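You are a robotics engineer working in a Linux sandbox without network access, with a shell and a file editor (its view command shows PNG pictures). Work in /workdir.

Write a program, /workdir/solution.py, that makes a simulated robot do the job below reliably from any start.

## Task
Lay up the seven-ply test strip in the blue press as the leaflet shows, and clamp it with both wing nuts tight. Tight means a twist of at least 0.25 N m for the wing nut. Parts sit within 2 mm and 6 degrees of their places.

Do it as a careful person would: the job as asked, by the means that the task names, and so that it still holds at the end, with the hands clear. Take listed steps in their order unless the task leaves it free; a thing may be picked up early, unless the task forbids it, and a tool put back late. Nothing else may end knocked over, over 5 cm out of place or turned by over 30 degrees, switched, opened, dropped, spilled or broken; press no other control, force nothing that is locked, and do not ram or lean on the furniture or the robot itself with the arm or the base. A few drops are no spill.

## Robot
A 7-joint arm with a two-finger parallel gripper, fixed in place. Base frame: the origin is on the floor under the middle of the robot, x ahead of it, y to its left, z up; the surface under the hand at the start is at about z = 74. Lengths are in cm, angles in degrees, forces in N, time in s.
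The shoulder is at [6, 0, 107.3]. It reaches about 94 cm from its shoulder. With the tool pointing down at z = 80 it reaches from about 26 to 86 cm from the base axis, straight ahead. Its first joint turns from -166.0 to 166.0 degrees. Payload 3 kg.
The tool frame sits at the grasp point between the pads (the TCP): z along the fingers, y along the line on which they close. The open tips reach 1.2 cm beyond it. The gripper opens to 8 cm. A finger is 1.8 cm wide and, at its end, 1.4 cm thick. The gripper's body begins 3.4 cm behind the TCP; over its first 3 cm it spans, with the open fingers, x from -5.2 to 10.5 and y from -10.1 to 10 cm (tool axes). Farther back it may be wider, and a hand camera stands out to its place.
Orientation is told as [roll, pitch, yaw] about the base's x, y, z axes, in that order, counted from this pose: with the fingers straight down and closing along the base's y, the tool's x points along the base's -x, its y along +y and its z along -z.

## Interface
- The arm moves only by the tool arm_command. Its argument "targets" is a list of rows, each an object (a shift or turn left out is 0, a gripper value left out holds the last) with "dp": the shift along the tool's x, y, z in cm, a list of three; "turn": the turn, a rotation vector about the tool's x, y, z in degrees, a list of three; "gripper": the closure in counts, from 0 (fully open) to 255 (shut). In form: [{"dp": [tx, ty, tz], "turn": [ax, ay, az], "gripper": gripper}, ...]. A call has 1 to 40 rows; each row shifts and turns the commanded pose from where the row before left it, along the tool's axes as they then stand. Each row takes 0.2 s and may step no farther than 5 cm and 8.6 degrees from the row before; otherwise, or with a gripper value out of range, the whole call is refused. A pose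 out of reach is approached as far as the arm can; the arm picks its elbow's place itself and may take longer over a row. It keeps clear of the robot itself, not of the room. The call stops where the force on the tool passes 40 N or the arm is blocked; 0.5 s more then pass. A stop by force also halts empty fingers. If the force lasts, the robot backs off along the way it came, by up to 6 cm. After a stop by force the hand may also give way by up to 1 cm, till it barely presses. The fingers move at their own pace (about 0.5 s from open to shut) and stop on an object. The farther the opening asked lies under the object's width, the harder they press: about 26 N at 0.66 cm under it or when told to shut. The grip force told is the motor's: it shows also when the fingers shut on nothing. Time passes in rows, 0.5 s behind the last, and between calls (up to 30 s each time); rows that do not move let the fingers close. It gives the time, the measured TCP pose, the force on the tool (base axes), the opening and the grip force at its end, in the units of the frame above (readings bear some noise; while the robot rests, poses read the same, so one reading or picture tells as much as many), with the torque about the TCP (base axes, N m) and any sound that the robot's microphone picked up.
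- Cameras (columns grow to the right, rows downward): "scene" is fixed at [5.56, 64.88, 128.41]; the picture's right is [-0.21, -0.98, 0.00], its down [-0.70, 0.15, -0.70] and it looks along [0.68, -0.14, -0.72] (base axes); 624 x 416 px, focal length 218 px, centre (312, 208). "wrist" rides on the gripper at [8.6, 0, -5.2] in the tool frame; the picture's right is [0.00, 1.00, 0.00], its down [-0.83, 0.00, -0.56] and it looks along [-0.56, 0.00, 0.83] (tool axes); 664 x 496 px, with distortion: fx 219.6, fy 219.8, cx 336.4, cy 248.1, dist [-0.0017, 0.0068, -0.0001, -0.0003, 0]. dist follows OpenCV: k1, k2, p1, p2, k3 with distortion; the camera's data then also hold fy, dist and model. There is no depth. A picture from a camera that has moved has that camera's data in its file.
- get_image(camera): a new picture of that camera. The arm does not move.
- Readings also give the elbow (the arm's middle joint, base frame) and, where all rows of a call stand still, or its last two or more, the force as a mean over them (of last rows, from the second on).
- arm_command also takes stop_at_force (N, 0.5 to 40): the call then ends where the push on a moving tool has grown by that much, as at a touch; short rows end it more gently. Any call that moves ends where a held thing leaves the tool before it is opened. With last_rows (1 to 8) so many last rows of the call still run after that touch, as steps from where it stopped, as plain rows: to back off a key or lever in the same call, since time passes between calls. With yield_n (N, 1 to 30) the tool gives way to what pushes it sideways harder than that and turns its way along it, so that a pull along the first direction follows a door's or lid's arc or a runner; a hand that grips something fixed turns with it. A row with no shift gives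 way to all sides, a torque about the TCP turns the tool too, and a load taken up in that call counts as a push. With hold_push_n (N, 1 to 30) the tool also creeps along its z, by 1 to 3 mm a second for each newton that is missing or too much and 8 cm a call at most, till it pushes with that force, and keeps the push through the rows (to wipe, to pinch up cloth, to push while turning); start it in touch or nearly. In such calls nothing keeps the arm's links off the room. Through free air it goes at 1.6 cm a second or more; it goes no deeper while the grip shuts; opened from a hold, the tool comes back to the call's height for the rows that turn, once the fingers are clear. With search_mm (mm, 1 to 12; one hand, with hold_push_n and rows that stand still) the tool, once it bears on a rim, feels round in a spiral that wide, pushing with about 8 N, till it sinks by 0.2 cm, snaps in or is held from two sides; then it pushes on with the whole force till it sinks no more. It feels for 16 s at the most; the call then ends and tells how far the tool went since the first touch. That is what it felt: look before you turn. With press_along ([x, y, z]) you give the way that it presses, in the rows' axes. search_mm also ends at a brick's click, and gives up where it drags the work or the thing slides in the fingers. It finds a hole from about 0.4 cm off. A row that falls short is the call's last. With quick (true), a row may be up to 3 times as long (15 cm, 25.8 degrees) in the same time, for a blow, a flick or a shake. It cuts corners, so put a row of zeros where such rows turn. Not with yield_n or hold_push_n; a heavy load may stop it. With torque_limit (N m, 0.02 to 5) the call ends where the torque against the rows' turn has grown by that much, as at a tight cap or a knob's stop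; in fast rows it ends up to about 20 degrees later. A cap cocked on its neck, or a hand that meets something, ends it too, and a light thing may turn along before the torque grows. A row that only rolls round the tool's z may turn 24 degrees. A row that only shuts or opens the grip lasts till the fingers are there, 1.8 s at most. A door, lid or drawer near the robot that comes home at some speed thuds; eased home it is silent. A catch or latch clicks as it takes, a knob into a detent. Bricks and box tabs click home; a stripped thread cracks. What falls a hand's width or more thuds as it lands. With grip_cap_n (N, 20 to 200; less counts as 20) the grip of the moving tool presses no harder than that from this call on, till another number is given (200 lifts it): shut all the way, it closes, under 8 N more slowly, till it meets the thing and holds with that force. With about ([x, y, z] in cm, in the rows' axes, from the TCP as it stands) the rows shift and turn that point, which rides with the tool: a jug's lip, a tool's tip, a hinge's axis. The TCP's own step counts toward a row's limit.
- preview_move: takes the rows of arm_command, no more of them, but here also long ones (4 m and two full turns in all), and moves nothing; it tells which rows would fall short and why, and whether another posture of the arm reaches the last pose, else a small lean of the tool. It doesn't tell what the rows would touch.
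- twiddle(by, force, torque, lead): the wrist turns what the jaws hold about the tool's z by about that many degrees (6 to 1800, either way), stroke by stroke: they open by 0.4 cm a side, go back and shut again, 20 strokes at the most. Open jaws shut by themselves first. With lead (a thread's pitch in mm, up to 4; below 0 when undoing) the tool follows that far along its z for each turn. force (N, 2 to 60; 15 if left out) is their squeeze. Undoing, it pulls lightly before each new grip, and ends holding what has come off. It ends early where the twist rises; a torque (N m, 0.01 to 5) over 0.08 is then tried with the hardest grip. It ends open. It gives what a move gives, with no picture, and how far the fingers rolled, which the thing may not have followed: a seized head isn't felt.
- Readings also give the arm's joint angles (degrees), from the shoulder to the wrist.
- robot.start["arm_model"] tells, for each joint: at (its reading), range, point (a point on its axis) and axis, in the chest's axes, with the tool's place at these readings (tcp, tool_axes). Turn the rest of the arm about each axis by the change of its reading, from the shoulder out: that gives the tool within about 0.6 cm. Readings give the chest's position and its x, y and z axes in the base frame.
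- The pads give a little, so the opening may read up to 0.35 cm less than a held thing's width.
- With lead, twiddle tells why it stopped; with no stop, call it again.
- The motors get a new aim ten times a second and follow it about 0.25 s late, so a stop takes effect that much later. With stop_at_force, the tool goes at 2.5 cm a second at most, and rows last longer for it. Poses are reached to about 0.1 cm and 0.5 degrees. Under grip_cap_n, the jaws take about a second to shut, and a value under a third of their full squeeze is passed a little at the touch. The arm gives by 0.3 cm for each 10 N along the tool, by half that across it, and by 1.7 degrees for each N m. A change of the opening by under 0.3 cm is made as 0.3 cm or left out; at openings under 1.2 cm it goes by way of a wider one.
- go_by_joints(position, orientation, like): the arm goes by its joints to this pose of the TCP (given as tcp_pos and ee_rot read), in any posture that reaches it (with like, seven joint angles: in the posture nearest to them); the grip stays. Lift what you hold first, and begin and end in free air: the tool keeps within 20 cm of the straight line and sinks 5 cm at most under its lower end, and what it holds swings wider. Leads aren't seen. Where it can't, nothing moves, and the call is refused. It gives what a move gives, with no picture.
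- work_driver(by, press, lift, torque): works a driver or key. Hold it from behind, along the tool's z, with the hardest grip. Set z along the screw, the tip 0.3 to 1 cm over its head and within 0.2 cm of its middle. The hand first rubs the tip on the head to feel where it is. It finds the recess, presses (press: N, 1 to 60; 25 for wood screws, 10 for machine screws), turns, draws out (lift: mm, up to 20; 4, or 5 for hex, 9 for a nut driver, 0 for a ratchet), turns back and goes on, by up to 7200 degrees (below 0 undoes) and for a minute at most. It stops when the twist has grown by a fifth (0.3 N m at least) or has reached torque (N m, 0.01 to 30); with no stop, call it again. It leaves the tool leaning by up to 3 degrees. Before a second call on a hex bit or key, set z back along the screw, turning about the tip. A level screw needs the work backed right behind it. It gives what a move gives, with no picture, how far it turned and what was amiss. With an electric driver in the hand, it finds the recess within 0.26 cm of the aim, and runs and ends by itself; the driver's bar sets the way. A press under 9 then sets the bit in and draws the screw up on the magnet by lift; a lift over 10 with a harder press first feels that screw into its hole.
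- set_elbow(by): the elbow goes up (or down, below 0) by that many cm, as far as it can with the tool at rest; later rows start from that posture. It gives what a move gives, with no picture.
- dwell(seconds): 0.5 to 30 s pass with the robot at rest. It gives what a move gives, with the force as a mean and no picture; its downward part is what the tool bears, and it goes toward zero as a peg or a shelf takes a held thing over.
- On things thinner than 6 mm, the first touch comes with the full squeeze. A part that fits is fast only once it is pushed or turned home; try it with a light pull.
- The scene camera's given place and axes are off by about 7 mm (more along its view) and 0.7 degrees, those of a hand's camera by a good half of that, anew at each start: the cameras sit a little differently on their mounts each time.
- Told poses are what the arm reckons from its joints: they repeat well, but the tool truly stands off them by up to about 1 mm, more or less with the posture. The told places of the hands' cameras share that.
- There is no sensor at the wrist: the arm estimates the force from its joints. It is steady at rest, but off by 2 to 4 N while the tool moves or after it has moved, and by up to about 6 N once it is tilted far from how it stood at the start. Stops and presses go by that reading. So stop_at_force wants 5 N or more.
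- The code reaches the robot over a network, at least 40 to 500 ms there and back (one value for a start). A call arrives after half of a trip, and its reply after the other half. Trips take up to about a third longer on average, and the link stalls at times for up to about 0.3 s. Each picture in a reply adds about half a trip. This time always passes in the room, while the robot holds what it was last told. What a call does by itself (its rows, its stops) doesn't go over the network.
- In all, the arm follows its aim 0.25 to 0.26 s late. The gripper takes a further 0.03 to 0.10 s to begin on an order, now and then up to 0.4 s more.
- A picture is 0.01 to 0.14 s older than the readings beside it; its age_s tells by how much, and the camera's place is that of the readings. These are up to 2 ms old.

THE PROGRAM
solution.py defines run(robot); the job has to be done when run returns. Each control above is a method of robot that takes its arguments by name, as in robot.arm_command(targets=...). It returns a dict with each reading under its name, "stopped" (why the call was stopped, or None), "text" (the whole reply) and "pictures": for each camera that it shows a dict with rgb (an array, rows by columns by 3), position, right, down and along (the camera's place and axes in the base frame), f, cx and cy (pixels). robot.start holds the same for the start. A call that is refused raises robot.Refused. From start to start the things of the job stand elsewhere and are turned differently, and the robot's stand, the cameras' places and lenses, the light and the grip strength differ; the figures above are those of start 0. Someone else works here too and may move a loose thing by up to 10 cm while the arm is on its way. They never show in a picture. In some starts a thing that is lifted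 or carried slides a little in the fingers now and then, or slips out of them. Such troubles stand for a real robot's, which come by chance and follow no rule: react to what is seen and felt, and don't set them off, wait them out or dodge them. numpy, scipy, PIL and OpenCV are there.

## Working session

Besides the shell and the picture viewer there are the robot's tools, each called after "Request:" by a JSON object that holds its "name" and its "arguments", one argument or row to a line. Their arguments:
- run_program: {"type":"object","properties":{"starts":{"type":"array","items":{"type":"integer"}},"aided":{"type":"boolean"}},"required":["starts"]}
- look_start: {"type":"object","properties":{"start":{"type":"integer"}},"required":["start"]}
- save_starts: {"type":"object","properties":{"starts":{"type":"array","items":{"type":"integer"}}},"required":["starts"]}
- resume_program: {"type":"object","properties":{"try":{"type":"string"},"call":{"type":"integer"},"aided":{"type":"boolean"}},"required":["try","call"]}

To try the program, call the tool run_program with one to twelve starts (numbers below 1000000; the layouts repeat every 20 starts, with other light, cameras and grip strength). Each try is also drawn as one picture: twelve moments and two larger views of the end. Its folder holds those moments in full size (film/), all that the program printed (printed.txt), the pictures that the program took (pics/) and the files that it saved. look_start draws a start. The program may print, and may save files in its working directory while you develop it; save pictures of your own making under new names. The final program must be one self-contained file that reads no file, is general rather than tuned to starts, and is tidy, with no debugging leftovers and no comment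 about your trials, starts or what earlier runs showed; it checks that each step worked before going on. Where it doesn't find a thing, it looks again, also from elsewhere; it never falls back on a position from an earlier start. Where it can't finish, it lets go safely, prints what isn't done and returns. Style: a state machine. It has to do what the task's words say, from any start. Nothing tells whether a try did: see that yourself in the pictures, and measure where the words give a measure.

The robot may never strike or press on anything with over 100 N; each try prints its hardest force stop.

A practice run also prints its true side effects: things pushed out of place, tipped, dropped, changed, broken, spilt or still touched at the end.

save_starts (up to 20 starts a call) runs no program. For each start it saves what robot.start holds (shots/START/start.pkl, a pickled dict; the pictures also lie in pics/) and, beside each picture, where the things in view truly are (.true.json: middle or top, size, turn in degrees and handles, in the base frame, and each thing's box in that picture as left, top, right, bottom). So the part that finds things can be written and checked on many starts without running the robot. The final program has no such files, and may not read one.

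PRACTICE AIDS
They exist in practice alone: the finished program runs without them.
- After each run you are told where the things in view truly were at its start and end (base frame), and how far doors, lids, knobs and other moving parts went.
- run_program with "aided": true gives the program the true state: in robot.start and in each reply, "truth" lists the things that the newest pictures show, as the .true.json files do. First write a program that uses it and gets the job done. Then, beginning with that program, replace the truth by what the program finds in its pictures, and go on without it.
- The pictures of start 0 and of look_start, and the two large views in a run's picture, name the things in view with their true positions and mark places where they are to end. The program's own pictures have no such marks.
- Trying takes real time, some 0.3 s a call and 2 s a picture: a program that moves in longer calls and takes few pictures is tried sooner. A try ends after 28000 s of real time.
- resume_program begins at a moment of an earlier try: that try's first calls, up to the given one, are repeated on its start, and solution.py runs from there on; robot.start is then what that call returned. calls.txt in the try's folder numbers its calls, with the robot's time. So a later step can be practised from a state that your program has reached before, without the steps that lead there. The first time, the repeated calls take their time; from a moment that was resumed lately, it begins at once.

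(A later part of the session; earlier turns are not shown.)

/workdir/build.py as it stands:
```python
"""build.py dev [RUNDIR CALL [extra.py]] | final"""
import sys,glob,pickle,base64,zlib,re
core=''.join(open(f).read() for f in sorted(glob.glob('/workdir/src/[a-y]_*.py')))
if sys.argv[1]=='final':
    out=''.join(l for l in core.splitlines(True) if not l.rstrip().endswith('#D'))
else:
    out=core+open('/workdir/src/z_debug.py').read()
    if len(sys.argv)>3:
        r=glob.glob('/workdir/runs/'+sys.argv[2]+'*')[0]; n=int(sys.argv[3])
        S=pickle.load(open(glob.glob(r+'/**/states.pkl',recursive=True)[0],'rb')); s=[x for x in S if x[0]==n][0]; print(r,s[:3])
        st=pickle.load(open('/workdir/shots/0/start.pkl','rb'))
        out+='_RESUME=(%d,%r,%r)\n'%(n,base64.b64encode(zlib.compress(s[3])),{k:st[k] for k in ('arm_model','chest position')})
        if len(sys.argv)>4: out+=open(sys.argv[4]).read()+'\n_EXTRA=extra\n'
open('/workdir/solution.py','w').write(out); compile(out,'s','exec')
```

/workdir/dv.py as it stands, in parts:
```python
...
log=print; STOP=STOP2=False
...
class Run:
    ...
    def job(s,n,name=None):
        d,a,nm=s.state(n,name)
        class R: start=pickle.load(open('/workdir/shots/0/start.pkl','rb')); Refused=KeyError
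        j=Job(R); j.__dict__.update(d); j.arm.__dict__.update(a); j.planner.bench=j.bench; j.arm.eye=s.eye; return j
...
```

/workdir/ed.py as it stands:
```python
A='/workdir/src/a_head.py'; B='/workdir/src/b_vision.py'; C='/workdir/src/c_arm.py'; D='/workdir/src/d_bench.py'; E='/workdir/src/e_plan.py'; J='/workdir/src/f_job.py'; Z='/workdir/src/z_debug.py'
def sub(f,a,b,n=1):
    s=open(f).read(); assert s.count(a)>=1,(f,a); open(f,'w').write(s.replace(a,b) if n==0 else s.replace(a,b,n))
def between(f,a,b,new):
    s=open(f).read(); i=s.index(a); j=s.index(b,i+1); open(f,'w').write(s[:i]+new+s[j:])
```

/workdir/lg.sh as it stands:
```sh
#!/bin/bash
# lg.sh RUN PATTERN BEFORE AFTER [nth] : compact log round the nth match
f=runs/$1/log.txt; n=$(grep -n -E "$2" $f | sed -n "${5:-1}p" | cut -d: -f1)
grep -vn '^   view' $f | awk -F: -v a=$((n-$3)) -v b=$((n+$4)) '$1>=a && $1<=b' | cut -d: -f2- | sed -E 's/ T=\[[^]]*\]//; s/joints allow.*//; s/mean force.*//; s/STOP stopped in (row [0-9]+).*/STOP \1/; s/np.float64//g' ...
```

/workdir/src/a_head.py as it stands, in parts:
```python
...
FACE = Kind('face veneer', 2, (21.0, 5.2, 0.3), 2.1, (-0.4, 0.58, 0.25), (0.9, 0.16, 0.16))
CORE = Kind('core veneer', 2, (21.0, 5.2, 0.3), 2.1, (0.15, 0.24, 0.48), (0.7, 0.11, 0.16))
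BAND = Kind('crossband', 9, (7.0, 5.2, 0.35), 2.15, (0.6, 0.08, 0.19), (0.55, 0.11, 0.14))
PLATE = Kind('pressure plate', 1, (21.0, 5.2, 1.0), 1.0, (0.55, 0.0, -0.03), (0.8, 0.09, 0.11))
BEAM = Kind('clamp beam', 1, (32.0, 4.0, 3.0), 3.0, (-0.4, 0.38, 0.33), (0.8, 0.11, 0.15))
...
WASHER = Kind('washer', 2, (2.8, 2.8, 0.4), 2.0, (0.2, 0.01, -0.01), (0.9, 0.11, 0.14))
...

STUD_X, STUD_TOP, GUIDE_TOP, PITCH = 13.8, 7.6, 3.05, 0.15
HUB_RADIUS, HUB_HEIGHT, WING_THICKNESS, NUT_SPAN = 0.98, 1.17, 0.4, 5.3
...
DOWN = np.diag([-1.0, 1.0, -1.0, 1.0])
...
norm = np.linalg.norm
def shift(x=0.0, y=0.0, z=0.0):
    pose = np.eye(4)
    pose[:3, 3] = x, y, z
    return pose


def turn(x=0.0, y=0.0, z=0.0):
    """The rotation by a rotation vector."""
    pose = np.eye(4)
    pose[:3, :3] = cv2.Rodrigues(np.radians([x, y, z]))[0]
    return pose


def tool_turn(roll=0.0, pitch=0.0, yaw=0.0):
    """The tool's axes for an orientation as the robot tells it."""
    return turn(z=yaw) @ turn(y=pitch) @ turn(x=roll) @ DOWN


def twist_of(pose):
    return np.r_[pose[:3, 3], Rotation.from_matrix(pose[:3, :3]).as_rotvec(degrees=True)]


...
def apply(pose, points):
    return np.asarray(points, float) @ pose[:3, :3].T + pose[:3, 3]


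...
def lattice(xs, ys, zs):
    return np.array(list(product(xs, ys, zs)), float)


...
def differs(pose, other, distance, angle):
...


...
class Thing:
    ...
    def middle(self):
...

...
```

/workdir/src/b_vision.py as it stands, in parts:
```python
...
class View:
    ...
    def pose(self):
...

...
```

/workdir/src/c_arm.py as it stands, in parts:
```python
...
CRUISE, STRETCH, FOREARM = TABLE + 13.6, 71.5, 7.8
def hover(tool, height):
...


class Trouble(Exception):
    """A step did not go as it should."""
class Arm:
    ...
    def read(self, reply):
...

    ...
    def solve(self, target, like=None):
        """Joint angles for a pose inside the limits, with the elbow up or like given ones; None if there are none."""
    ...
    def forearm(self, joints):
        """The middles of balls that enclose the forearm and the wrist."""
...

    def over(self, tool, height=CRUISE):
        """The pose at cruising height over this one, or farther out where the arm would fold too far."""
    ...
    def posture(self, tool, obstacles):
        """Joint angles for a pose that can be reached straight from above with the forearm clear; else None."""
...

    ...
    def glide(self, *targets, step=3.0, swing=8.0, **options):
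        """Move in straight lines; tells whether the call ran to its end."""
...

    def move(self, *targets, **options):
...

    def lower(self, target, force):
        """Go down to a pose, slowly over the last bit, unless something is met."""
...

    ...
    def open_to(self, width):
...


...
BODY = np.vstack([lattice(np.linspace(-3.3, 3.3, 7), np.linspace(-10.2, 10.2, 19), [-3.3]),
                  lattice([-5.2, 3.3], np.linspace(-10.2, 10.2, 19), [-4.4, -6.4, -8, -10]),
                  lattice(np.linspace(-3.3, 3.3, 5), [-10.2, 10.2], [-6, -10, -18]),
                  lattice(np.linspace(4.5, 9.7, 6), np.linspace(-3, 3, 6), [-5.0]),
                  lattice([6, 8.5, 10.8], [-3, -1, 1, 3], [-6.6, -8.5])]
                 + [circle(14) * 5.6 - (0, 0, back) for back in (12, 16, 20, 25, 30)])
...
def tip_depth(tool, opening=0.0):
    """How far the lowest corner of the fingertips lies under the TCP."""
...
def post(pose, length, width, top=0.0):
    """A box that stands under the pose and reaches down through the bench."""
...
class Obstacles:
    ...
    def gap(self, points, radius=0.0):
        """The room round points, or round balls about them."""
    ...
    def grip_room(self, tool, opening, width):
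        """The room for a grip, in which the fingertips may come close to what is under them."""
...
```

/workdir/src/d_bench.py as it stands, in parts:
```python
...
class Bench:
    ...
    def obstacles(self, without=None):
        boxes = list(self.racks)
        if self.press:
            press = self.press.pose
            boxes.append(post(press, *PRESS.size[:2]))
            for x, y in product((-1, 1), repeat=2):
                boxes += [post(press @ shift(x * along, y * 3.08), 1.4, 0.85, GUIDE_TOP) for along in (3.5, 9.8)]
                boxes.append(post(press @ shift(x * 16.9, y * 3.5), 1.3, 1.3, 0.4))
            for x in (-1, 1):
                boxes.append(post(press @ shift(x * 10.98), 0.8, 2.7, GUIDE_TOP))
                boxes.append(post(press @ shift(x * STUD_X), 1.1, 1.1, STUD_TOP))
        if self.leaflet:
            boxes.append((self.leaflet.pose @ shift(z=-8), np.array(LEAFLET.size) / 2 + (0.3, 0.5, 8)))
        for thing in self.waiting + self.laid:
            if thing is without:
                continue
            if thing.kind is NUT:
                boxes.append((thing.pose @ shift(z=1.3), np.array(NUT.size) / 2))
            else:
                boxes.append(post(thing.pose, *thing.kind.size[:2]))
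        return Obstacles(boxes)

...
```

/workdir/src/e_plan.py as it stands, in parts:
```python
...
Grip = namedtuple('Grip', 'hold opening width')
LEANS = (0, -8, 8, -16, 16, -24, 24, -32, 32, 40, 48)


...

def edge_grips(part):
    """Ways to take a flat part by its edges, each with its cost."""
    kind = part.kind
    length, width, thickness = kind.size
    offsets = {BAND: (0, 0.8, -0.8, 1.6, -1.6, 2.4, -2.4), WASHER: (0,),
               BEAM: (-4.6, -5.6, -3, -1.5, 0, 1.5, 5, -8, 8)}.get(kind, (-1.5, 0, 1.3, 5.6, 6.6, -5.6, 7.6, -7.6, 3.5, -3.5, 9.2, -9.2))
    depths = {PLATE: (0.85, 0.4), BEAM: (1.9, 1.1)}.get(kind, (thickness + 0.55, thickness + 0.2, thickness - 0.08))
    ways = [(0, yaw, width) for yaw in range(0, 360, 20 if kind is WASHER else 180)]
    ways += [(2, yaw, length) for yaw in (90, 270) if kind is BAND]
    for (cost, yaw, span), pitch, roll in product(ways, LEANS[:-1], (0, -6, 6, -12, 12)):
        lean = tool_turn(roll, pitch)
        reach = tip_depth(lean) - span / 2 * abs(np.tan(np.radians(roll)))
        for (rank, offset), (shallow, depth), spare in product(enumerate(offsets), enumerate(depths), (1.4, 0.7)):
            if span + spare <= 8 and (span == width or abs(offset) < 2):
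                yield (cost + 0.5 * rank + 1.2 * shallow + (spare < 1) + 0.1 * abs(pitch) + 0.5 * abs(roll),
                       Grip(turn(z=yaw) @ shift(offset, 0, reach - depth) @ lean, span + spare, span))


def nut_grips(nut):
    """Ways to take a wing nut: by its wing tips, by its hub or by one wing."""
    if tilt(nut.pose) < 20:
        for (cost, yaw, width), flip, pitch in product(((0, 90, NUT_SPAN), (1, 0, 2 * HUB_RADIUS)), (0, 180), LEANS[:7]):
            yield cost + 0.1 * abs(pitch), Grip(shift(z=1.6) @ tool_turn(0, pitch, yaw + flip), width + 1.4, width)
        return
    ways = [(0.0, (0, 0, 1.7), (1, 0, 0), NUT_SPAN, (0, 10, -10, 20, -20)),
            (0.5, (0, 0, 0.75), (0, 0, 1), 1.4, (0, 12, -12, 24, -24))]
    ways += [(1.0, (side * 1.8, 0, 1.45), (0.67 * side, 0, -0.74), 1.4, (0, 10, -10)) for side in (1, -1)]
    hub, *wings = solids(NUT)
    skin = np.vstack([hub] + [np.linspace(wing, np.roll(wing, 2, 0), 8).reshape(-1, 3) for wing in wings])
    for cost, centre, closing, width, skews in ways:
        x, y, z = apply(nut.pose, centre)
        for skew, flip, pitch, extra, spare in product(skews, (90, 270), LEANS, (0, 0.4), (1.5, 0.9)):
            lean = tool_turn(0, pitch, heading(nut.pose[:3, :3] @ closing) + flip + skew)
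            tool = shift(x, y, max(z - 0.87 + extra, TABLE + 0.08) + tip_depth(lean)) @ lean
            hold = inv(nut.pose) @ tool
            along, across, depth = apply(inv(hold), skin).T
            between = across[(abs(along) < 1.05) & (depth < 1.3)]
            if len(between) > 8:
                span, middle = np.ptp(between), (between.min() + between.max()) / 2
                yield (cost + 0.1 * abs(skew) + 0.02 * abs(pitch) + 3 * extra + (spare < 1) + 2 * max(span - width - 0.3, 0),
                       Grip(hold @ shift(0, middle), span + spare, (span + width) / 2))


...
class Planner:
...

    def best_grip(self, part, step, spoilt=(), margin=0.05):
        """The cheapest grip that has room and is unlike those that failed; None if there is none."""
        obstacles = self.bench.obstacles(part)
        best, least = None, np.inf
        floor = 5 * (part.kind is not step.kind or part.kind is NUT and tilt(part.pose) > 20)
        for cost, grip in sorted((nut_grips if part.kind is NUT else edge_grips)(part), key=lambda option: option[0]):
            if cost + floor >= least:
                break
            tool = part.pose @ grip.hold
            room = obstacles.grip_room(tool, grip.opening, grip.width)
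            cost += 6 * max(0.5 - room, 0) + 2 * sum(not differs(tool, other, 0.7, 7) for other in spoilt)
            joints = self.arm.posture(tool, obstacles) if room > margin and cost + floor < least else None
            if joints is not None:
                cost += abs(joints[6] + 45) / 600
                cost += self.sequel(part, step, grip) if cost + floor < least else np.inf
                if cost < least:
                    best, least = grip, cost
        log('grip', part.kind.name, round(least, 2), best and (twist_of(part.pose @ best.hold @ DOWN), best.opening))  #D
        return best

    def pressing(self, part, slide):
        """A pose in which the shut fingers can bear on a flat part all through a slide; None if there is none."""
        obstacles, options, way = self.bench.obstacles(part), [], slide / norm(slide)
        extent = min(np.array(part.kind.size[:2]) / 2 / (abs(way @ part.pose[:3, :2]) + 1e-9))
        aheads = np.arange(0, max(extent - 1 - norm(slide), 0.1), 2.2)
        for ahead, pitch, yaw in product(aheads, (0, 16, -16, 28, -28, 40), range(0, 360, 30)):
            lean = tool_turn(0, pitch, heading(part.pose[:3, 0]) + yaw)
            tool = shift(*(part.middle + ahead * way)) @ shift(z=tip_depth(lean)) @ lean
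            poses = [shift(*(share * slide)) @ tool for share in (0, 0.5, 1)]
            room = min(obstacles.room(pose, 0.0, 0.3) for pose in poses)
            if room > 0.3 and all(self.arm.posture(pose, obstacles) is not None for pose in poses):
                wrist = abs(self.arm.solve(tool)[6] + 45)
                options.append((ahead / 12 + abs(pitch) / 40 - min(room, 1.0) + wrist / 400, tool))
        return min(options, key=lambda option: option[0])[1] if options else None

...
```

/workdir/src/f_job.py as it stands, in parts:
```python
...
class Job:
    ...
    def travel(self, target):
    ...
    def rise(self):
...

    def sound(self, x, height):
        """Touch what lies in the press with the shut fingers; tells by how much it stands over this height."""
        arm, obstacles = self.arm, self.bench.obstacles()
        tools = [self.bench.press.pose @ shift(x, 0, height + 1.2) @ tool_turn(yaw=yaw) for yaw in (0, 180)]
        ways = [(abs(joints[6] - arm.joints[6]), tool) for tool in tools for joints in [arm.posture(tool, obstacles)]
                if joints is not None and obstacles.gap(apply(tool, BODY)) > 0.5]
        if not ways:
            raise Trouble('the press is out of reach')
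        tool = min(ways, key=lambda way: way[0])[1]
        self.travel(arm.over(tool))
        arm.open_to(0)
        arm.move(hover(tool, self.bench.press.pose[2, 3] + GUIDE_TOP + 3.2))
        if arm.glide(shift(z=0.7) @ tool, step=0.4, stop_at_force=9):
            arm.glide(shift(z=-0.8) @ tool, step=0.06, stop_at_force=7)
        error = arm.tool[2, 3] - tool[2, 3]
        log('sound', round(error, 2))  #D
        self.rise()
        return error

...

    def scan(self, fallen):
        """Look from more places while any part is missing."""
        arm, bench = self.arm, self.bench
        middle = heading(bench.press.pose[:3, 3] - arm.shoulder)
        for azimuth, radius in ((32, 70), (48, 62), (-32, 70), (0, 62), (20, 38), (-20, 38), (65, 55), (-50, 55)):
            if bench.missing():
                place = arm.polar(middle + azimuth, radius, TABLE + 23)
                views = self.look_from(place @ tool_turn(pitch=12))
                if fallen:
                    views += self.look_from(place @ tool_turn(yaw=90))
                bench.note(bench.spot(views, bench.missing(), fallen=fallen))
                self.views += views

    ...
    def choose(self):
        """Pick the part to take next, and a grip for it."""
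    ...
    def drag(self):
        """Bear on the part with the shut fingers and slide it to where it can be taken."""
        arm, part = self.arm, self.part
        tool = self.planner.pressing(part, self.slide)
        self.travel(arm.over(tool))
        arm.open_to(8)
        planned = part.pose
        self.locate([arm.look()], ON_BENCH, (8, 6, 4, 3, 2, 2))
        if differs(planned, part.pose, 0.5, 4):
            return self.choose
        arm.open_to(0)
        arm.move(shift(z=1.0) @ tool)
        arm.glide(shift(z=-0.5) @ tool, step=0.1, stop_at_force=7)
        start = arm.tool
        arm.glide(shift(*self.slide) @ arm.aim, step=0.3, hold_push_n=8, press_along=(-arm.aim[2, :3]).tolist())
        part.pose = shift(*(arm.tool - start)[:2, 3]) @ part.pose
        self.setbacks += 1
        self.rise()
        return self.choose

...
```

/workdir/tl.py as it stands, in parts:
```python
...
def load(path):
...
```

View /workdir/runs/024_start29/film.png

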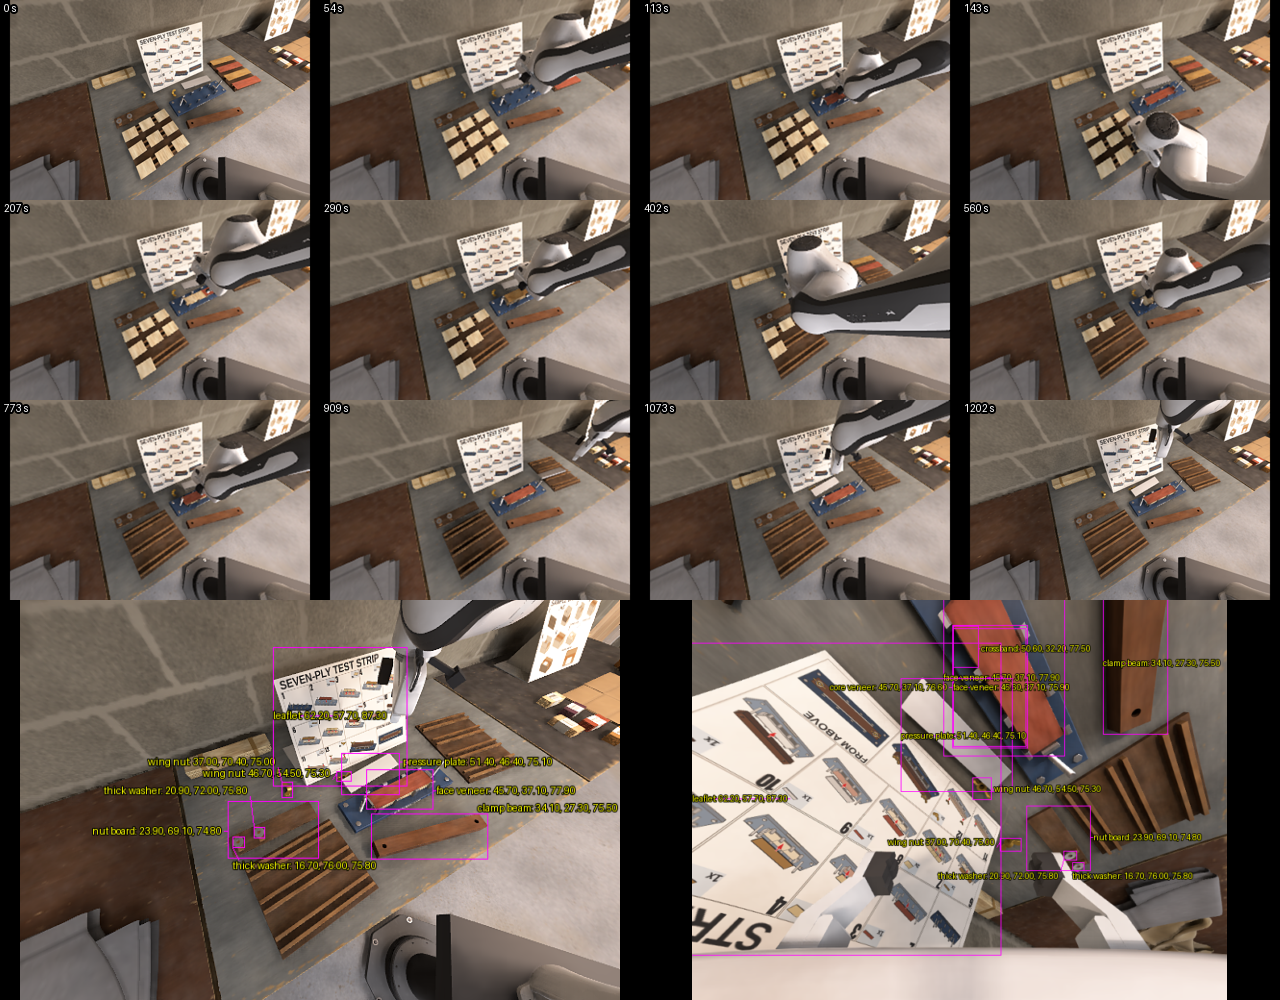

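```bash
cd /workdir && n=$(grep -n "^== choose \[13" runs/024_start29/log.txt | head -1 | cut -d: -f1); tail -n +$((n)) runs/024_start29/log.txt | grep -v -E '^   view| pic$|inf None|  spot' | sed -E 's/joints allow.*//; s/mean force.*//; s/STOP stopped in (row [0-9]+: .{0,30}).*/STOP \1/; s/np.float64//g' | cut -c1-175 | head -82; ./lg.sh 022_start9 'TROUBLE' 14 0 2
```

```text
== choose [13 laid] after call 411 t=830 cpu=75
  grip pressure plate 19.36 (array([ 67.69,  31.09,  75.59,  14.17,  29.9 , -49.31]), 6.6)
== drag [13 laid] after call 411 t=830 cpu=126
   #412 go_ t=863 p=[57.66, 39.8, 87.56] r=[0.0, -0.2, 39.2] F=[0.0, 0.0, -1.3] T=[0.11, -0.16, -0.14] w=0.00 g=33  
   #413 arm t=865 p=[57.66, 39.77, 87.61] r=[0.0, -0.2, 39.3] F=[-0.2, -0.3, -0.9] T=[0.19, -0.16, -0.15] w=8.00 g=0  
  locate [ 57.64  39.78  74.96   0.05  -0.04 129.38] 1.0 [(15, 1.0), (0, 0), (15, 1.0), (40, 1.0), (0, 0)]
   #415 arm t=867 p=[57.66, 39.77, 87.61] r=[0.0, -0.2, 39.3] F=[-0.1, -0.3, -0.8] T=[0.19, -0.15, -0.16] w=0.00 g=32  
   #416 arm t=868 p=[57.73, 39.83, 77.18] r=[0.0, -0.2, 39.3] F=[-0.5, -1.1, 0.7] T=[0.23, -0.19, -0.27] w=0.00 g=32  
   #417 arm t=872 p=[57.64, 39.82, 76.26] r=[0.0, -0.2, 39.3] F=[-0.1, 1.9, -0.9] T=[-0.07, -0.09, -0.15] w=0.00 g=32 STOP row 15: the force on the tool changed 
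   #418 arm t=876 p=[61.94, 38.26, 76.23] r=[0.0, -0.3, 39.3] F=[-3.2, 0.8, 7.6] T=[-0.09, -0.24, -0.1] w=0.00 g=33  
   #419 arm t=878 p=[61.88, 38.2, 87.05] r=[0.0, -0.2, 39.3] F=[-1.2, 0.6, -1.3] T=[-0.01, -0.29, -0.22] w=0.00 g=32  
== choose [13 laid] after call 419 t=878 cpu=126
  grip pressure plate 19.36 (array([ 67.78,  31.11,  75.64,  14.12,  29.87, -49.26]), 6.6)
== approach [13 laid] after call 419 t=878 cpu=127
   #420 go_ t=882 p=[67.79, 31.1, 87.58] r=[0.3, 32.0, -50.4] F=[-0.7, 0.5, -2.1] T=[0.07, -0.14, -0.17] w=0.00 g=33  
   #421 arm t=884 p=[67.79, 31.09, 87.58] r=[0.3, 32.0, -50.6] F=[-0.5, 0.6, -1.9] T=[0.05, -0.13, -0.16] w=6.60 g=0  
  locate [ 61.91  38.26  74.96  -0.01  -0.   129.05] 1.0 [(15, 1.0), (40, 1.0), (15, 1.0), (40, 1.0), (0, 0)]
   #423 arm t=886 p=[67.74, 31.16, 79.14] r=[0.1, 32.1, -51.0] F=[0.8, 0.9, -0.4] T=[0.01, -0.1, -0.06] w=6.60 g=0  
  locate [ 61.91  38.26  74.95  -0.07  -0.26 129.03] 1.0 [(15, 1.0), (77, 1.0), (30, 1.0), (78, 1.0), (0, 0)]
== grasp [13 laid] after call 424 t=886 cpu=128
   #425 arm t=889 p=[67.69, 31.15, 75.68] r=[0.1, 32.0, -51.0] F=[-0.4, 1.3, -2.1] T=[-0.01, -0.13, 0.06] w=6.60 g=0  
   #426 arm t=891 p=[67.69, 31.14, 75.68] r=[0.1, 32.0, -51.0] F=[-0.3, 1.2, -2.2] T=[-0.02, -0.09, 0.14] w=5.18 g=43  
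   #427 arm t=894 p=[67.69, 31.15, 87.59] r=[0.0, 32.1, -50.9] F=[-0.5, 1.3, -5.0] T=[-0.21, -0.37, -0.13] w=5.18 g=42  
== carry [13 laid] after call 427 t=894 cpu=128
   #428 go_ t=896 p=[72.48, 10.06, 87.68] r=[1.5, 31.6, -51.8] F=[0.3, -6.0, -1.5] T=[0.59, -0.06, -0.33] w=0.00 g=32 STOP the held thing left the tool; the commanded pose is 
  TROUBLE the move was stopped: the held thing left the tool; the commanded pose is now the measured one
== recover [13 laid] after call 428 t=896 cpu=128
   #429 dwe t=897 p=[72.34, 11.28, 87.67] r=[1.1, 31.9, -51.4] F=[0.2, 0.9, -1.8] T=[0.11, -0.24, -0.11] w=0.00 g=32  
== search [13 laid] after call 429 t=897 cpu=128
   #430 arm t=899 p=[72.34, 11.27, 87.67] r=[1.1, 31.9, -51.4] F=[0.4, 0.8, -1.8] T=[0.13, -0.23, -0.1] w=7.94 g=0  
   #431 go_ t=902 p=[72.36, 11.29, 91.96] r=[0.1, 0.2, -100.3] F=[-1.2, -0.1, 0.2] T=[0.05, -0.26, -0.12] w=7.94 g=0  
   #433 go_ t=905 p=[72.33, 11.31, 92.0] r=[0.0, 0.0, -20.4] F=[-1.3, -0.2, -1.5] T=[0.05, -0.28, -0.16] w=7.94 g=0  
   #435 go_ t=909 p=[72.38, 11.28, 92.03] r=[0.1, 0.1, 59.5] F=[-0.4, 1.5, -0.3] T=[-0.06, -0.2, -0.17] w=7.94 g=0  
== choose [13 laid] after call 436 t=909 cpu=133
  grip pressure plate 6.98 (array([ 67.08,  24.36,  77.25,   8.5 ,  17.66, 127.5 ]), 6.6)
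== approach [13 laid] after call 436 t=909 cpu=134
   #437 go_ t=917 p=[67.05, 24.37, 87.6] r=[15.7, 0.0, 128.6] F=[0.0, 0.5, -0.7] T=[0.03, -0.09, -0.08] w=7.94 g=0  
   #438 arm t=918 p=[67.06, 24.36, 87.61] r=[15.6, 0.0, 128.4] F=[-0.1, 0.4, -0.6] T=[0.05, -0.09, -0.08] w=6.63 g=0  
  locate [ 72.69  17.01  76.56   8.54  17.65 127.53] 1.0 [(15, 1.0), (27, 1.0), (0, 0), (27, 1.0), (0, 0)]
   #440 arm t=921 p=[67.1, 24.4, 80.83] r=[15.6, 0.0, 128.4] F=[-1.3, 0.0, -1.1] T=[0.11, -0.38, -0.04] w=6.63 g=0  
  locate [ 72.67  17.03  76.5    8.56  17.68 127.54] 1.0 [(30, 1.0), (51, 1.0), (0, 0), (51, 1.0), (0, 0)]
== grasp [13 laid] after call 441 t=921 cpu=134
   #442 arm t=924 p=[67.08, 24.34, 77.31] r=[15.6, 0.0, 128.4] F=[-1.5, 0.2, -0.2] T=[0.18, -0.37, -0.07] w=6.63 g=0  
   #443 arm t=926 p=[67.09, 24.34, 77.32] r=[15.6, 0.0, 128.4] F=[-1.0, 0.3, -0.4] T=[0.15, -0.35, -0.06] w=5.15 g=42  
   #444 arm t=928 p=[67.03, 24.3, 87.56] r=[15.7, -0.3, 128.5] F=[-0.1, 0.2, -3.7] T=[0.33, -0.06, -0.16] w=5.15 g=42  
== carry [13 laid] after call 444 t=928 cpu=134
   #445 go_ t=930 p=[39.15, 43.53, 87.64] r=[0.0, 0.5, 134.9] F=[-0.2, 0.7, -1.4] T=[0.08, -0.26, -0.04] w=5.15 g=41  
  in hand [  0.3    0.05   0.34   0.13 -23.04  -0.6 ] 1.0 [(13, 1.0), (22, 1.0), (0, 0), (22, 1.0), (0, 0)]
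   #447 go_ t=933 p=[39.13, 43.48, 91.61] r=[0.0, 0.1, 134.9] F=[-0.6, 0.9, -3.0] T=[0.09, -0.13, -0.17] w=5.15 g=42  
   #448 go_ t=935 p=[50.62, 44.2, 93.47] r=[-0.1, 5.2, 134.6] F=[0.9, -3.1, -3.1] T=[0.17, -0.02, -0.17] w=0.00 g=23 STOP the held thing left the tool; the commanded pose is n
  TROUBLE the move was stopped: the held thing left the tool; the commanded pose is now the measured one
== recover [13 laid] after call 448 t=935 cpu=135
   #449 dwe t=936 p=[50.14, 44.64, 93.61] r=[-0.4, 4.9, 135.0] F=[0.2, 0.6, -0.3] T=[0.09, -0.03, -0.17] w=0.00 g=22  
== search [13 laid] after call 449 t=936 cpu=135
   #450 arm t=938 p=[50.14, 44.65, 93.61] r=[-0.4, 4.9, 135.0] F=[0.1, 0.5, -0.2] T=[0.1, -0.03, -0.18] w=8.00 g=0  
   #451 go_ t=939 p=[50.13, 44.69, 92.04] r=[0.0, -0.2, 125.5] F=[-0.5, 1.8, -1.1] T=[-0.11, -0.16, -0.13] w=8.00 g=0  
   #453 go_ t=942 p=[50.08, 44.67, 91.99] r=[0.2, -0.1, 45.4] F=[0.0, 0.4, -0.3] T=[0.03, -0.19, -0.19] w=8.00 g=0  
   #455 go_ t=946 p=[50.15, 44.62, 92.0] r=[0.1, -0.2, -34.8] F=[-1.6, 1.4, -1.1] T=[0.17, -0.2, -0.14] w=8.00 g=0  
== choose [13 laid] after call 456 t=946 cpu=140
  TROUBLE no pressure plate can be taken
== recover [13 laid] after call 456 t=946 cpu=143
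   #457 dwe t=956 p=[50.16, 44.62, 92.0] r=[0.1, -0.2, -34.7] F=[-1.5, 1.4, -1.0] T=[0.17, -0.2, -0.15] w=8.00 g=0  
== search [13 laid] after call 457 t=956 cpu=143
   #458 arm t=957 p=[50.16, 44.62, 92.0] r=[0.1, -0.2, -34.7] F=[-1.5, 1.4, -1.1] T=[0.17, -0.2, -0.15] w=8.00 g=0  
   #459 go_ t=959 p=[51.39, 46.12, 92.04] r=[0.0, -0.2, -4.4] F=[-1.3, 1.6, -1.5] T=[-0.07, -0.3, -0.19] w=8.00 g=0  
   #461 go_ t=963 p=[51.33, 46.13, 91.96] r=[0.1, 0.0, 75.6] F=[-1.0, -0.1, -1.2] T=[0.12, -0.15, -0.07] w=8.00 g=0  
   #463 go_ t=966 p=[51.38, 46.12, 91.99] r=[0.2, 0.0, 155.5] F=[-2.2, 0.3, -1.3] T=[0.04, -0.25, -0.16] w=8.00 g=0  
== choose [13 laid] after call 464 t=966 cpu=157
  TROUBLE no pressure plate can be taken
== recover [13 laid] after call 464 t=966 cpu=161
   #465 dwe t=986 p=[51.38, 46.12, 91.99] r=[0.2, 0.0, 155.4] F=[-2.2, 0.4, -1.1] T=[0.04, -0.25, -0.16] w=8.00 g=0  
== search [13 laid] after call 465 t=986 cpu=161
   #466 arm t=987 p=[51.38, 46.12, 91.99] r=[0.2, 0.0, 155.4] F=[-2.2, 0.4, -1.2] T=[0.03, -0.26, -0.17] w=8.00 g=0  
   #467 go_ t=989 p=[51.32, 46.12, 91.99] r=[0.1, 0.0, 95.6] F=[-1.2, -0.2, -0.3] T=[0.14, -0.3, -0.25] w=8.00 g=0  
   #469 go_ t=993 p=[51.31, 46.15, 91.97] r=[0.0, -0.2, 15.3] F=[-0.8, 0.1, -0.2] T=[0.19, -0.15, -0.09] w=8.00 g=0  
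   #471 go_ t=996 p=[51.38, 46.16, 92.05] r=[0.2, 0.0, -64.6] F=[0.0, 0.9, -0.2] T=[0.08, -0.14, -0.16] w=8.00 g=0  
== choose [13 laid] after call 472 t=996 cpu=166
  TROUBLE no pressure plate can be taken
== recover [13 laid] after call 472 t=996 cpu=170
   #473 dwe t=1007 p=[51.36, 46.19, 92.03] r=[0.2, 0.0, -64.5] F=[-0.8, 1.1, -0.5] T=[0.08, -0.22, -0.16] w=8.00 g=0  
== search [13 laid] after call 473 t=1007 cpu=170
   #474 arm t=1008 p=[51.36, 46.19, 92.03] r=[0.2, 0.0, -64.5] F=[-0.7, 1.1, -0.4] T=[0.07, -0.21, -0.15] w=8.00 g=0  
   #358 arm t=703 p=[67.53, 31.55, 87.57] r=[-0.1, 31.9, -50.5] F=[-1.7, 0.8, 1.2] w=6.66 g=0  
  locate [ 61.67  38.73  75.05  -0.08   0.02 128.88] 1.0 [(15, 1.0), (40, 1.0), (15, 1.0), (40, 1.0), (0, 0)]
   #360 arm t=705 p=[67.44, 31.61, 79.24] r=[0.2, 32.1, -51.2] F=[-0.4, -1.7, -0.1] w=6.66 g=0  
  locate [ 61.7   38.73  75.04  -0.3   -0.82 128.92] 1.0 [(15, 1.0), (77, 1.0), (30, 1.0), (76, 1.0), (0, 0)]
== grasp [13 laid] after call 361 t=705 cpu=130
   #362 arm t=708 p=[67.45, 31.54, 75.66] r=[0.1, 32.0, -51.3] F=[0.1, -1.5, 0.6] w=6.66 g=0  
   #363 arm t=709 p=[67.43, 31.54, 75.66] r=[0.0, 32.0, -51.3] F=[0.4, -1.3, 0.6] w=5.19 g=23  
   #364 arm t=711 p=[67.46, 31.49, 87.6] r=[0.0, 31.5, -51.4] F=[-1.6, -2.2, -3.1] w=5.14 g=23  
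== carry [13 laid] after call 364 t=711 cpu=130
   #365 go_ t=713 p=[72.49, 10.67, 87.8] r=[0.6, 31.6, -52.1] F=[0.8, -8.6, 1.6] w=0.00 g=18 STOP the held thing left the tool; the commanded pose is now the measured one stop
  TROUBLE the move was stopped: the held thing left the tool; the commanded pose is now the measured one
```

```bash
cd /workdir && cat > x1.py <<'EOF'
def extra(job):
    arm, part = job.arm, job.part
    arm.read(job.robot.dwell(seconds=0.5))
    def where():
        r = job.robot.get_image(camera='wrist')
        t = [x for x in r['truth'] if 'core' in str(x.get('name', x))]
        t = [np.array(x['middle']) for x in t]
        return min(t, key=lambda m: norm(m[:2] - part.middle[:2]))
    way = job.slide / norm(job.slide)
    base = job.planner.pressing(part, job.slide)
    job.travel(arm.over(base)); arm.open_to(0)
    sign = 1
    for name, push, step, opening, spin in (('8', 8, .3, 0, 0), ('8back', 8, .3, 0, 0), ('4', 4, .3, 0, 0), ('16', 16, .3, 0, 0), ('slow', 8, .1, 0, 0), ('fast', 8, 1, 0, 0), ('open', 8, .3, 2, 0), ('openback', 8, .3, 2, 0), ('spin', 8, .3, 0, 30), ('spin-', 8, .3, 0, -30), ('spin90', 8, .3, 0, 90), ('spin90', 8, .3, 0, 90)):
        arm.open_to(opening)
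        m0 = where()
        sign = 1 if (m0[:2] - part.middle[:2]) @ way[:2] < 1.0 else -1
        tool = shift(*(3 * way * (sign < 0))) @ base @ turn(z=spin)
        tool = hover(tool, part.middle[2] + (-(lattice((-0.9, 0.9), (-1.4 - opening / 2, 1.4 + opening / 2), [1.2]) @ tool[2, :3]).min()))
        if arm.solve(tool) is None: print(name, 'no'); continue
        arm.move(shift(z=5) @ tool); arm.move(shift(z=1.0) @ tool)
        arm.glide(shift(z=-0.5) @ tool, step=0.1, stop_at_force=7)
        a = arm.tool
        arm.glide(shift(*(3 * sign * way)) @ arm.aim, step=step, hold_push_n=push, press_along=(-arm.aim[2, :3]).tolist())
        b, F = arm.tool, arm.reply['wrist_force']
        arm.move(shift(z=5) @ arm.aim); arm.open_to(8)
        print(name, sign, 'hand', round((b - a)[:3, 3] @ way, 2), 'part', (where() - m0).round(2), F, 'z', round(a[2, 3] - tool[2, 3], 2), round(b[2, 3] - tool[2, 3], 2))
EOF
python build.py dev 024_start36 431 x1.py; python - <<'EOF'
import json,glob
d=json.load(open(glob.glob('/workdir/shots/0/pics/*wrist.true.json')[0])); print(str(d)[:400])
import pickle
S=pickle.load(open('/workdir/runs/024_start36/states.pkl','rb')); print([s[:3] for s in S if s[0]==431])
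EOF
```

```text
/workdir/runs/024_start36 (431, 'tick_off', 7)
{'time_s': 0.0, 'things': [{'name': 'face veneer', 'centre': [66.5, -4.2, 75.9], 'size': [21.0, 5.2, 0.3], 'yaw': -51.0, 'tilt': 0, 'foot_top_z': [75.8, 76.1], 'box': [163, 218, 237, 283]}, {'name': 'crossband', 'centre': [10.2, 50.8, 76.0], 'size': [7.0, 5.2, 0.4], 'yaw': -43.0, 'tilt': 0, 'foot_top_z': [75.8, 76.2]}, {'name': 'crossband', 'centre': [17.2, 44.8, 76.0], 'size': [7.0, 5.2, 0.4], 'y
[(431, 'tick_off', 7), (431, 'choose', 8), (431, 'drag', 8)]
```

```bash
cd /workdir && sed -i 's/s=\[x for x in S if x\[0\]==n\]\[0\]/s=[x for x in S if x[0]==n][-1 if len(sys.argv)>4 else 0]/' build.py && python - <<'EOF'
s=open('/workdir/x1.py').read()
s=s.replace("t = [x for x in r['truth'] if","tr = r['truth']; tr = tr['things'] if isinstance(tr, dict) else tr\n        t = [x for x in tr if").replace("x['middle']","x['centre']")
open('/workdir/x1.py','w').write(s)
EOF
python build.py dev 024_start36 431 x1.py
```

```text
/workdir/runs/024_start36 (431, 'drag', 8)
```

Request:
{"name": "resume_program", "arguments": {
  "try": "024_start36",
  "call": 431,
  "aided": true
}}

```text
start 36: the program ran to its end; ended at 822 s after 111 calls; force stops 0; side effects: none; picture: runs/026_start36/film.png
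truly, at the start (base frame, cm): face veneer middle [53.4, -46.5, 75.9], turned -102.0 degrees; crossband middle [48.0, 31.0, 76.0], turned -90.0 degrees; crossband middle [48.4, 21.8, 76.0], turned -88.0 degrees; crossband middle [48.8, 12.6, 76.0], turned -89.0 degrees; core veneer middle [61.4, -47.9, 75.9], turned -100.0 degrees; crossband middle [56.3, 31.3, 76.0], turned -85.0 degrees; crossband middle [56.7, 22.1, 76.0], turned -87.0 degrees; crossband middle [57.1, 12.9, 76.0], turned -87.0 degrees; core veneer middle [77.5, -51.1, 75.9], turned -101.0 degrees; crossband middle [64.6, 31.7, 76.0], turned -90.0 degrees; crossband middle [65.0, 22.5, 76.0], turned -89.0 degrees; crossband middle [65.4, 13.3, 76.0], turned -86.0 degrees; face veneer middle [69.5, -49.3, 75.9], turned -101.0 degrees; pressure plate middle [49.2, -14.3, 74.5], turned -79.0 degrees; clamp beam middle [58.1, -10.7, 75.5], turned -89.0 degrees; thick washer middle [75.9, 27.4, 75.8], turned -94.0 degrees
truly, at the end (base frame, cm): crossband middle [68.5, -23.1, 77.4], turned 90.0 degrees; crossband middle [68.6, -15.9, 77.2], turned -90.0 degrees; crossband middle [68.5, -8.9, 77.0], turned -90.0 degrees; core veneer middle [78.6, -51.0, 75.9], turned -100.0 degrees; crossband middle [64.6, 31.7, 76.0], turned -90.0 degrees; crossband middle [65.0, 22.5, 76.0], turned -89.0 degrees; crossband middle [65.4, 13.3, 76.0], turned -86.0 degrees; face veneer middle [69.5, -49.3, 75.9], turned -101.0 degrees; pressure plate middle [49.2, -14.3, 74.5], turned -79.0 degrees; clamp beam middle [58.1, -10.7, 75.5], turned -89.0 degrees; thick washer middle [75.9, 27.4, 75.8], turned -94.0 degrees; thick washer middle [75.6, 21.6, 75.8], turned -94.0 degrees; wing nut middle [84.5, 12.2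, 75.0], turned -121.0 degrees; wing nut middle [76.9, -7.7, 75.0], turned -160.0 degrees; long stick board middle [65.5, -48.8, 74.9], turned -101.0 degrees; leaflet middle [99.5, -16.4, 87.3], turned -91.0 degrees
8 1 hand 2.86 part [0.2 0.8 0. ] [0.3, -6.3, 7.4] z 0.06 0.07
8back 1 hand 2.82 part [0.4 1.7 0. ] [0.3, -7.8, 6.0] z 0.1 0.08
4 -1 hand -2.96 part [-0.2 -0.9  0. ] [1.1, 0.8, 4.1] z 0.1 0.06
16 -1 hand -2.73 part [-0.2 -2.1  0. ] [2.3, 6.1, 16.5] z 0.11 0.05
slow 1 hand 2.86 part [0.4 1.9 0. ] [-0.2, -4.8, 7.9] z 0.06 0.07
fast -1 hand -2.85 part [-0.1 -1.3  0. ] [1.3, 3.3, 7.3] z 0.09 0.07
open 1 hand 2.84 part [0.4 1.4 0. ] [-1.5, -4.5, 7.8] z 0.09 0.09
openback -1 hand -2.85 part [-0.1 -0.8  0. ] [2.6, 3.2, 7.6] z 0.06 0.08
spin 1 hand 2.72 part [0.5 2.4 0. ] [-0.6, -7.5, 8.3] z -0.06 -0.1
spin- -1 hand -2.82 part [-0.4 -2.7  0. ] [2.7, 3.4, 7.7] z 0.04 -0.13
spin90 1 hand 2.75 part [0.5 2.4 0. ] [1.3, -5.2, 7.5] z 0.03 -0.04
spin90 -1 hand -2.79 part [-0.3 -2.7  0. ] [1.5, 1.9, 7.0] z 0.03 -0.07
laid 8 t 821.9 []
```

```bash
cd /workdir && cat > e1.py <<'EOF'
from ed import *
between(E,'def edge_grips(part):','def nut_grips','''# Where along its length a part may be held, best first: the heavy ones would pivot if held far from their middle.
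OFFSETS = {BAND: (0, 0.8, -0.8, 1.6, -1.6, 2.4, -2.4), WASHER: (0,), PLATE: (-1.5, 0, 1.3, -2.8, 2.8),
           BEAM: (-4.6, -3, -5.6, -1.5, 0, 1.5, 3, 5)}
OFFSETS[FACE] = OFFSETS[CORE] = (-1.5, 0, 1.3, 5.6, 6.6, -5.6, 7.6, -7.6, 3.5, -3.5, 9.2, -9.2)


def edge_grips(part):
    """Ways to take a flat part by its edges, each with its cost."""
    kind = part.kind
    length, width, thickness = kind.size
    depths = {PLATE: (0.85, 0.6, 0.38), BEAM: (1.9, 1.1)}.get(kind, thickness + np.array([0.55, 0.2, -0.08]))
    ways = [(0, yaw, width) for yaw in range(0, 360, 20 if kind is WASHER else 180)]
    ways += [(2, yaw, length) for yaw in (90, 270) if kind is BAND]
    for (cost, yaw, span), pitch, roll in product(ways, LEANS[:-1], (0, -6, 6, -12, 12)):
        lean = tool_turn(roll, pitch)
        reach = tip_depth(lean) - span / 2 * abs(np.tan(np.radians(roll)))
        for (rank, offset), (shallow, depth), spare in product(enumerate(OFFSETS[kind]), enumerate(depths), (1.4, 0.7)):
            if span + spare <= 8 and (span == width or abs(offset) < 2) and not (roll and depth < 0.35):
                yield (cost + 0.5 * rank + 1.2 * shallow + (spare < 1) + 0.1 * abs(pitch) + 0.5 * abs(roll),
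                       Grip(turn(z=yaw) @ shift(offset, 0, reach - depth) @ lean, span + spare, span))


''')
sub(E,'''LEANS = (0, -8, 8, -16, 16, -24, 24, -32, 32, 40, 48)
''','''LEANS = (0, -8, 8, -16, 16, -24, 24, -32, 32, 40, 48)
''')
sub(E,'def best_grip(self, part, step, spoilt=(), margin=0.05):','def best_grip(self, part, step, spoilt=(), margin=-0.15):')
sub(E,'''            cost += 6 * max(0.5 - room, 0) + 2 * sum(not differs(tool, other, 0.7, 7) for other in spoilt)
''','''            cost += 6 * max(0.5 - room, 0) + 40 * max(0.05 - room, 0)
            cost += 2 * sum(not differs(tool, other, 0.7, 7) for other in spoilt)
''')
sub(E,'''        """A pose in which the shut fingers can bear on a flat part all through a slide; None if there is none."""''',
'''        """A pose in which a fingertip's corner can bear on a flat part all through a slide; None if there is none."""''')
between(E,'''        for ahead, pitch, yaw in product(aheads''','''            poses = [shift(*(share''','''        for ahead, pitch, yaw, spin in product(aheads, (8, 18, 28, 40), range(0, 360, 30), range(45, 360, 90)):
            lean = tool_turn(0, pitch, yaw) @ turn(z=spin)
            corners = apply(lean, lattice((-0.9, 0.9), (-1.4, 1.4), [1.2]))
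            tool = shift(*(part.middle + ahead * way - corners[corners[:, 2].argmin()])) @ lean
''')
sub(E,'ahead / 12 + abs(pitch) / 40','ahead / 12 + pitch / 40')
sub(J,'''        part.pose = shift(*(arm.tool - start)[:2, 3]) @ part.pose
        self.setbacks += 1
        self.rise()
        return self.choose''','''        self.leads = [part.middle + self.slide]
        self.bench.waiting.remove(part)
        self.setbacks += 1
        self.rise()
        return self.search''')
sub(J,'''        start = arm.tool
''','')
sub(J,'"""Bear on the part with the shut fingers and slide it to where it can be taken."""','"""Bear on the part with the shut fingers and slide it toward where it can be taken."""')
between(J,'    def sound(self, x, height):','    def scan','''    def probe(self, tools):
        """Bring the shut fingers over the handiest of these poses in the press; gives that pose."""
        arm, obstacles = self.arm, self.bench.obstacles()
        ways = [(abs(joints[6] - arm.joints[6]), tool) for tool in tools for joints in [arm.posture(tool, obstacles)]
                if joints is not None and obstacles.gap(apply(tool, BODY)) > 0.4]
        if not ways:
            raise Trouble('the press is out of reach')
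        tool = min(ways, key=lambda way: way[0])[1]
        self.travel(arm.over(tool))
        if arm.opening > 0.1:
            arm.open_to(0)
        arm.move(hover(tool, self.bench.press.pose[2, 3] + GUIDE_TOP + 3.2))
        return tool

    def sound(self, x, height):
        """Touch what lies in the press; tells by how much it stands over this height."""
        arm = self.arm
        tool = self.probe([self.bench.press.pose @ shift(x, 0, height + 1.2) @ tool_turn(yaw=yaw) for yaw in (0, 180)])
        if arm.glide(shift(z=0.7) @ tool, step=0.4, stop_at_force=9):
            arm.glide(shift(z=-0.8) @ tool, step=0.06, stop_at_force=7)
        error = arm.tool[2, 3] - tool[2, 3]
        log('sound', round(error, 2))  #D
        self.rise()
        return error

    def sound_bed(self):
        """Touch the empty press bed to learn its height."""
        error = self.sound(0, 0)
        if abs(error) > 0.4:
            raise Trouble('the press bed is not where it was seen')
        self.bench.press.pose = shift(z=error) @ self.bench.press.pose
        return self.gauge

    def gauge(self):
        """Touch the guides from between them, across the press and along it, to learn where its middle is."""
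        arm, press = self.arm, self.bench.press
        for axis, place, play in ((1, (GUIDES_X[0], 0), 1.32), (0, (0, GUIDE_Y), 1.9)):
            tool = self.probe([press.pose @ turn(z=flip) @ shift(*place, 2.6) @ DOWN for flip in (0, 180)])
            way, touches = press.pose[:3, axis], []
            arm.lower(tool, 9)
            for side in (way, -way):
                arm.move(shift(*(side * (play - 0.6))) @ tool)
                arm.glide(shift(*(side * (play + 0.6))) @ tool, step=0.06, stop_at_force=7)
                touches.append((arm.tool - tool)[:3, 3] @ way)
            arm.move(tool)
            self.rise()
            log('gauge', axis, np.mean(touches).round(3), (np.ptp(touches) / 2).round(3))  #D
            if abs(np.ptp(touches) / 2 - play) < 0.12:
                press.pose = shift(*(np.mean(touches) * way)) @ press.pose
        return self.take_stock

''')
sub(A,'STUD_X, STUD_TOP, GUIDE_TOP, PITCH = 13.8, 7.6, 3.05, 0.15','STUD_X, STUD_TOP, PITCH = 13.8, 7.6, 0.15\nGUIDES_X, GUIDE_Y, GUIDE_TOP = (3.5, 9.8), 3.08, 3.05')
sub(D,'post(press @ shift(x * along, y * 3.08), 1.4, 0.85, GUIDE_TOP) for along in (3.5, 9.8)]','post(press @ shift(x * along, y * GUIDE_Y), 1.4, 0.85, GUIDE_TOP) for along in GUIDES_X]')
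EOF
python e1.py; cat > t5.py <<'EOF'
from dv import *
import time,dv
for nm in ('024_start36','022_start4','022_start9','024_start29'):
    r=Run(nm)
    for n in [s[0] for s in r.S if s[1]=='drag'][:1]:
        j=r.job(n,'choose'); t=time.time(); L=[]; dv.log=lambda *a:L.append(a); st=j.choose().__name__; print(nm,n,st, j.part.kind.name, j.part.middle, j.slide, time.time()-t, L[-1])
        if st=='drag':
            T=j.planner.pressing(j.part,j.slide); q=j.arm.solve(T); print('  ',T[:3,3],T[:3,2], q, j.bench.obstacles().gap(j.arm.forearm(q),FOREARM))
        else: print('  ',twist_of(j.grip.hold@DOWN), j.bench.obstacles(j.part).grip_room(j.part.pose@j.grip.hold,j.grip.opening,j.grip.width))
EOF
python t5.py 2>&1 | cut -c1-250
```

```text
Traceback (most recent call last):
  File "/workdir/t5.py", line 6, in <module>
    j=r.job(n,'choose'); t=time.time(); L=[]; dv.log=lambda *a:L.append(a); st=j.choose().__name__; print(nm,n,st, j.part.kind.name, j.part.middle, j.slide, time.time()-t, L[-1])
                                                                               ~~~~~~~~^^
  File "/workdir/src/f_job.py", line 272, in choose
    raise Trouble('no %s can be taken' % self.step.kind.name)
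dv.Trouble: no core veneer can be taken
```

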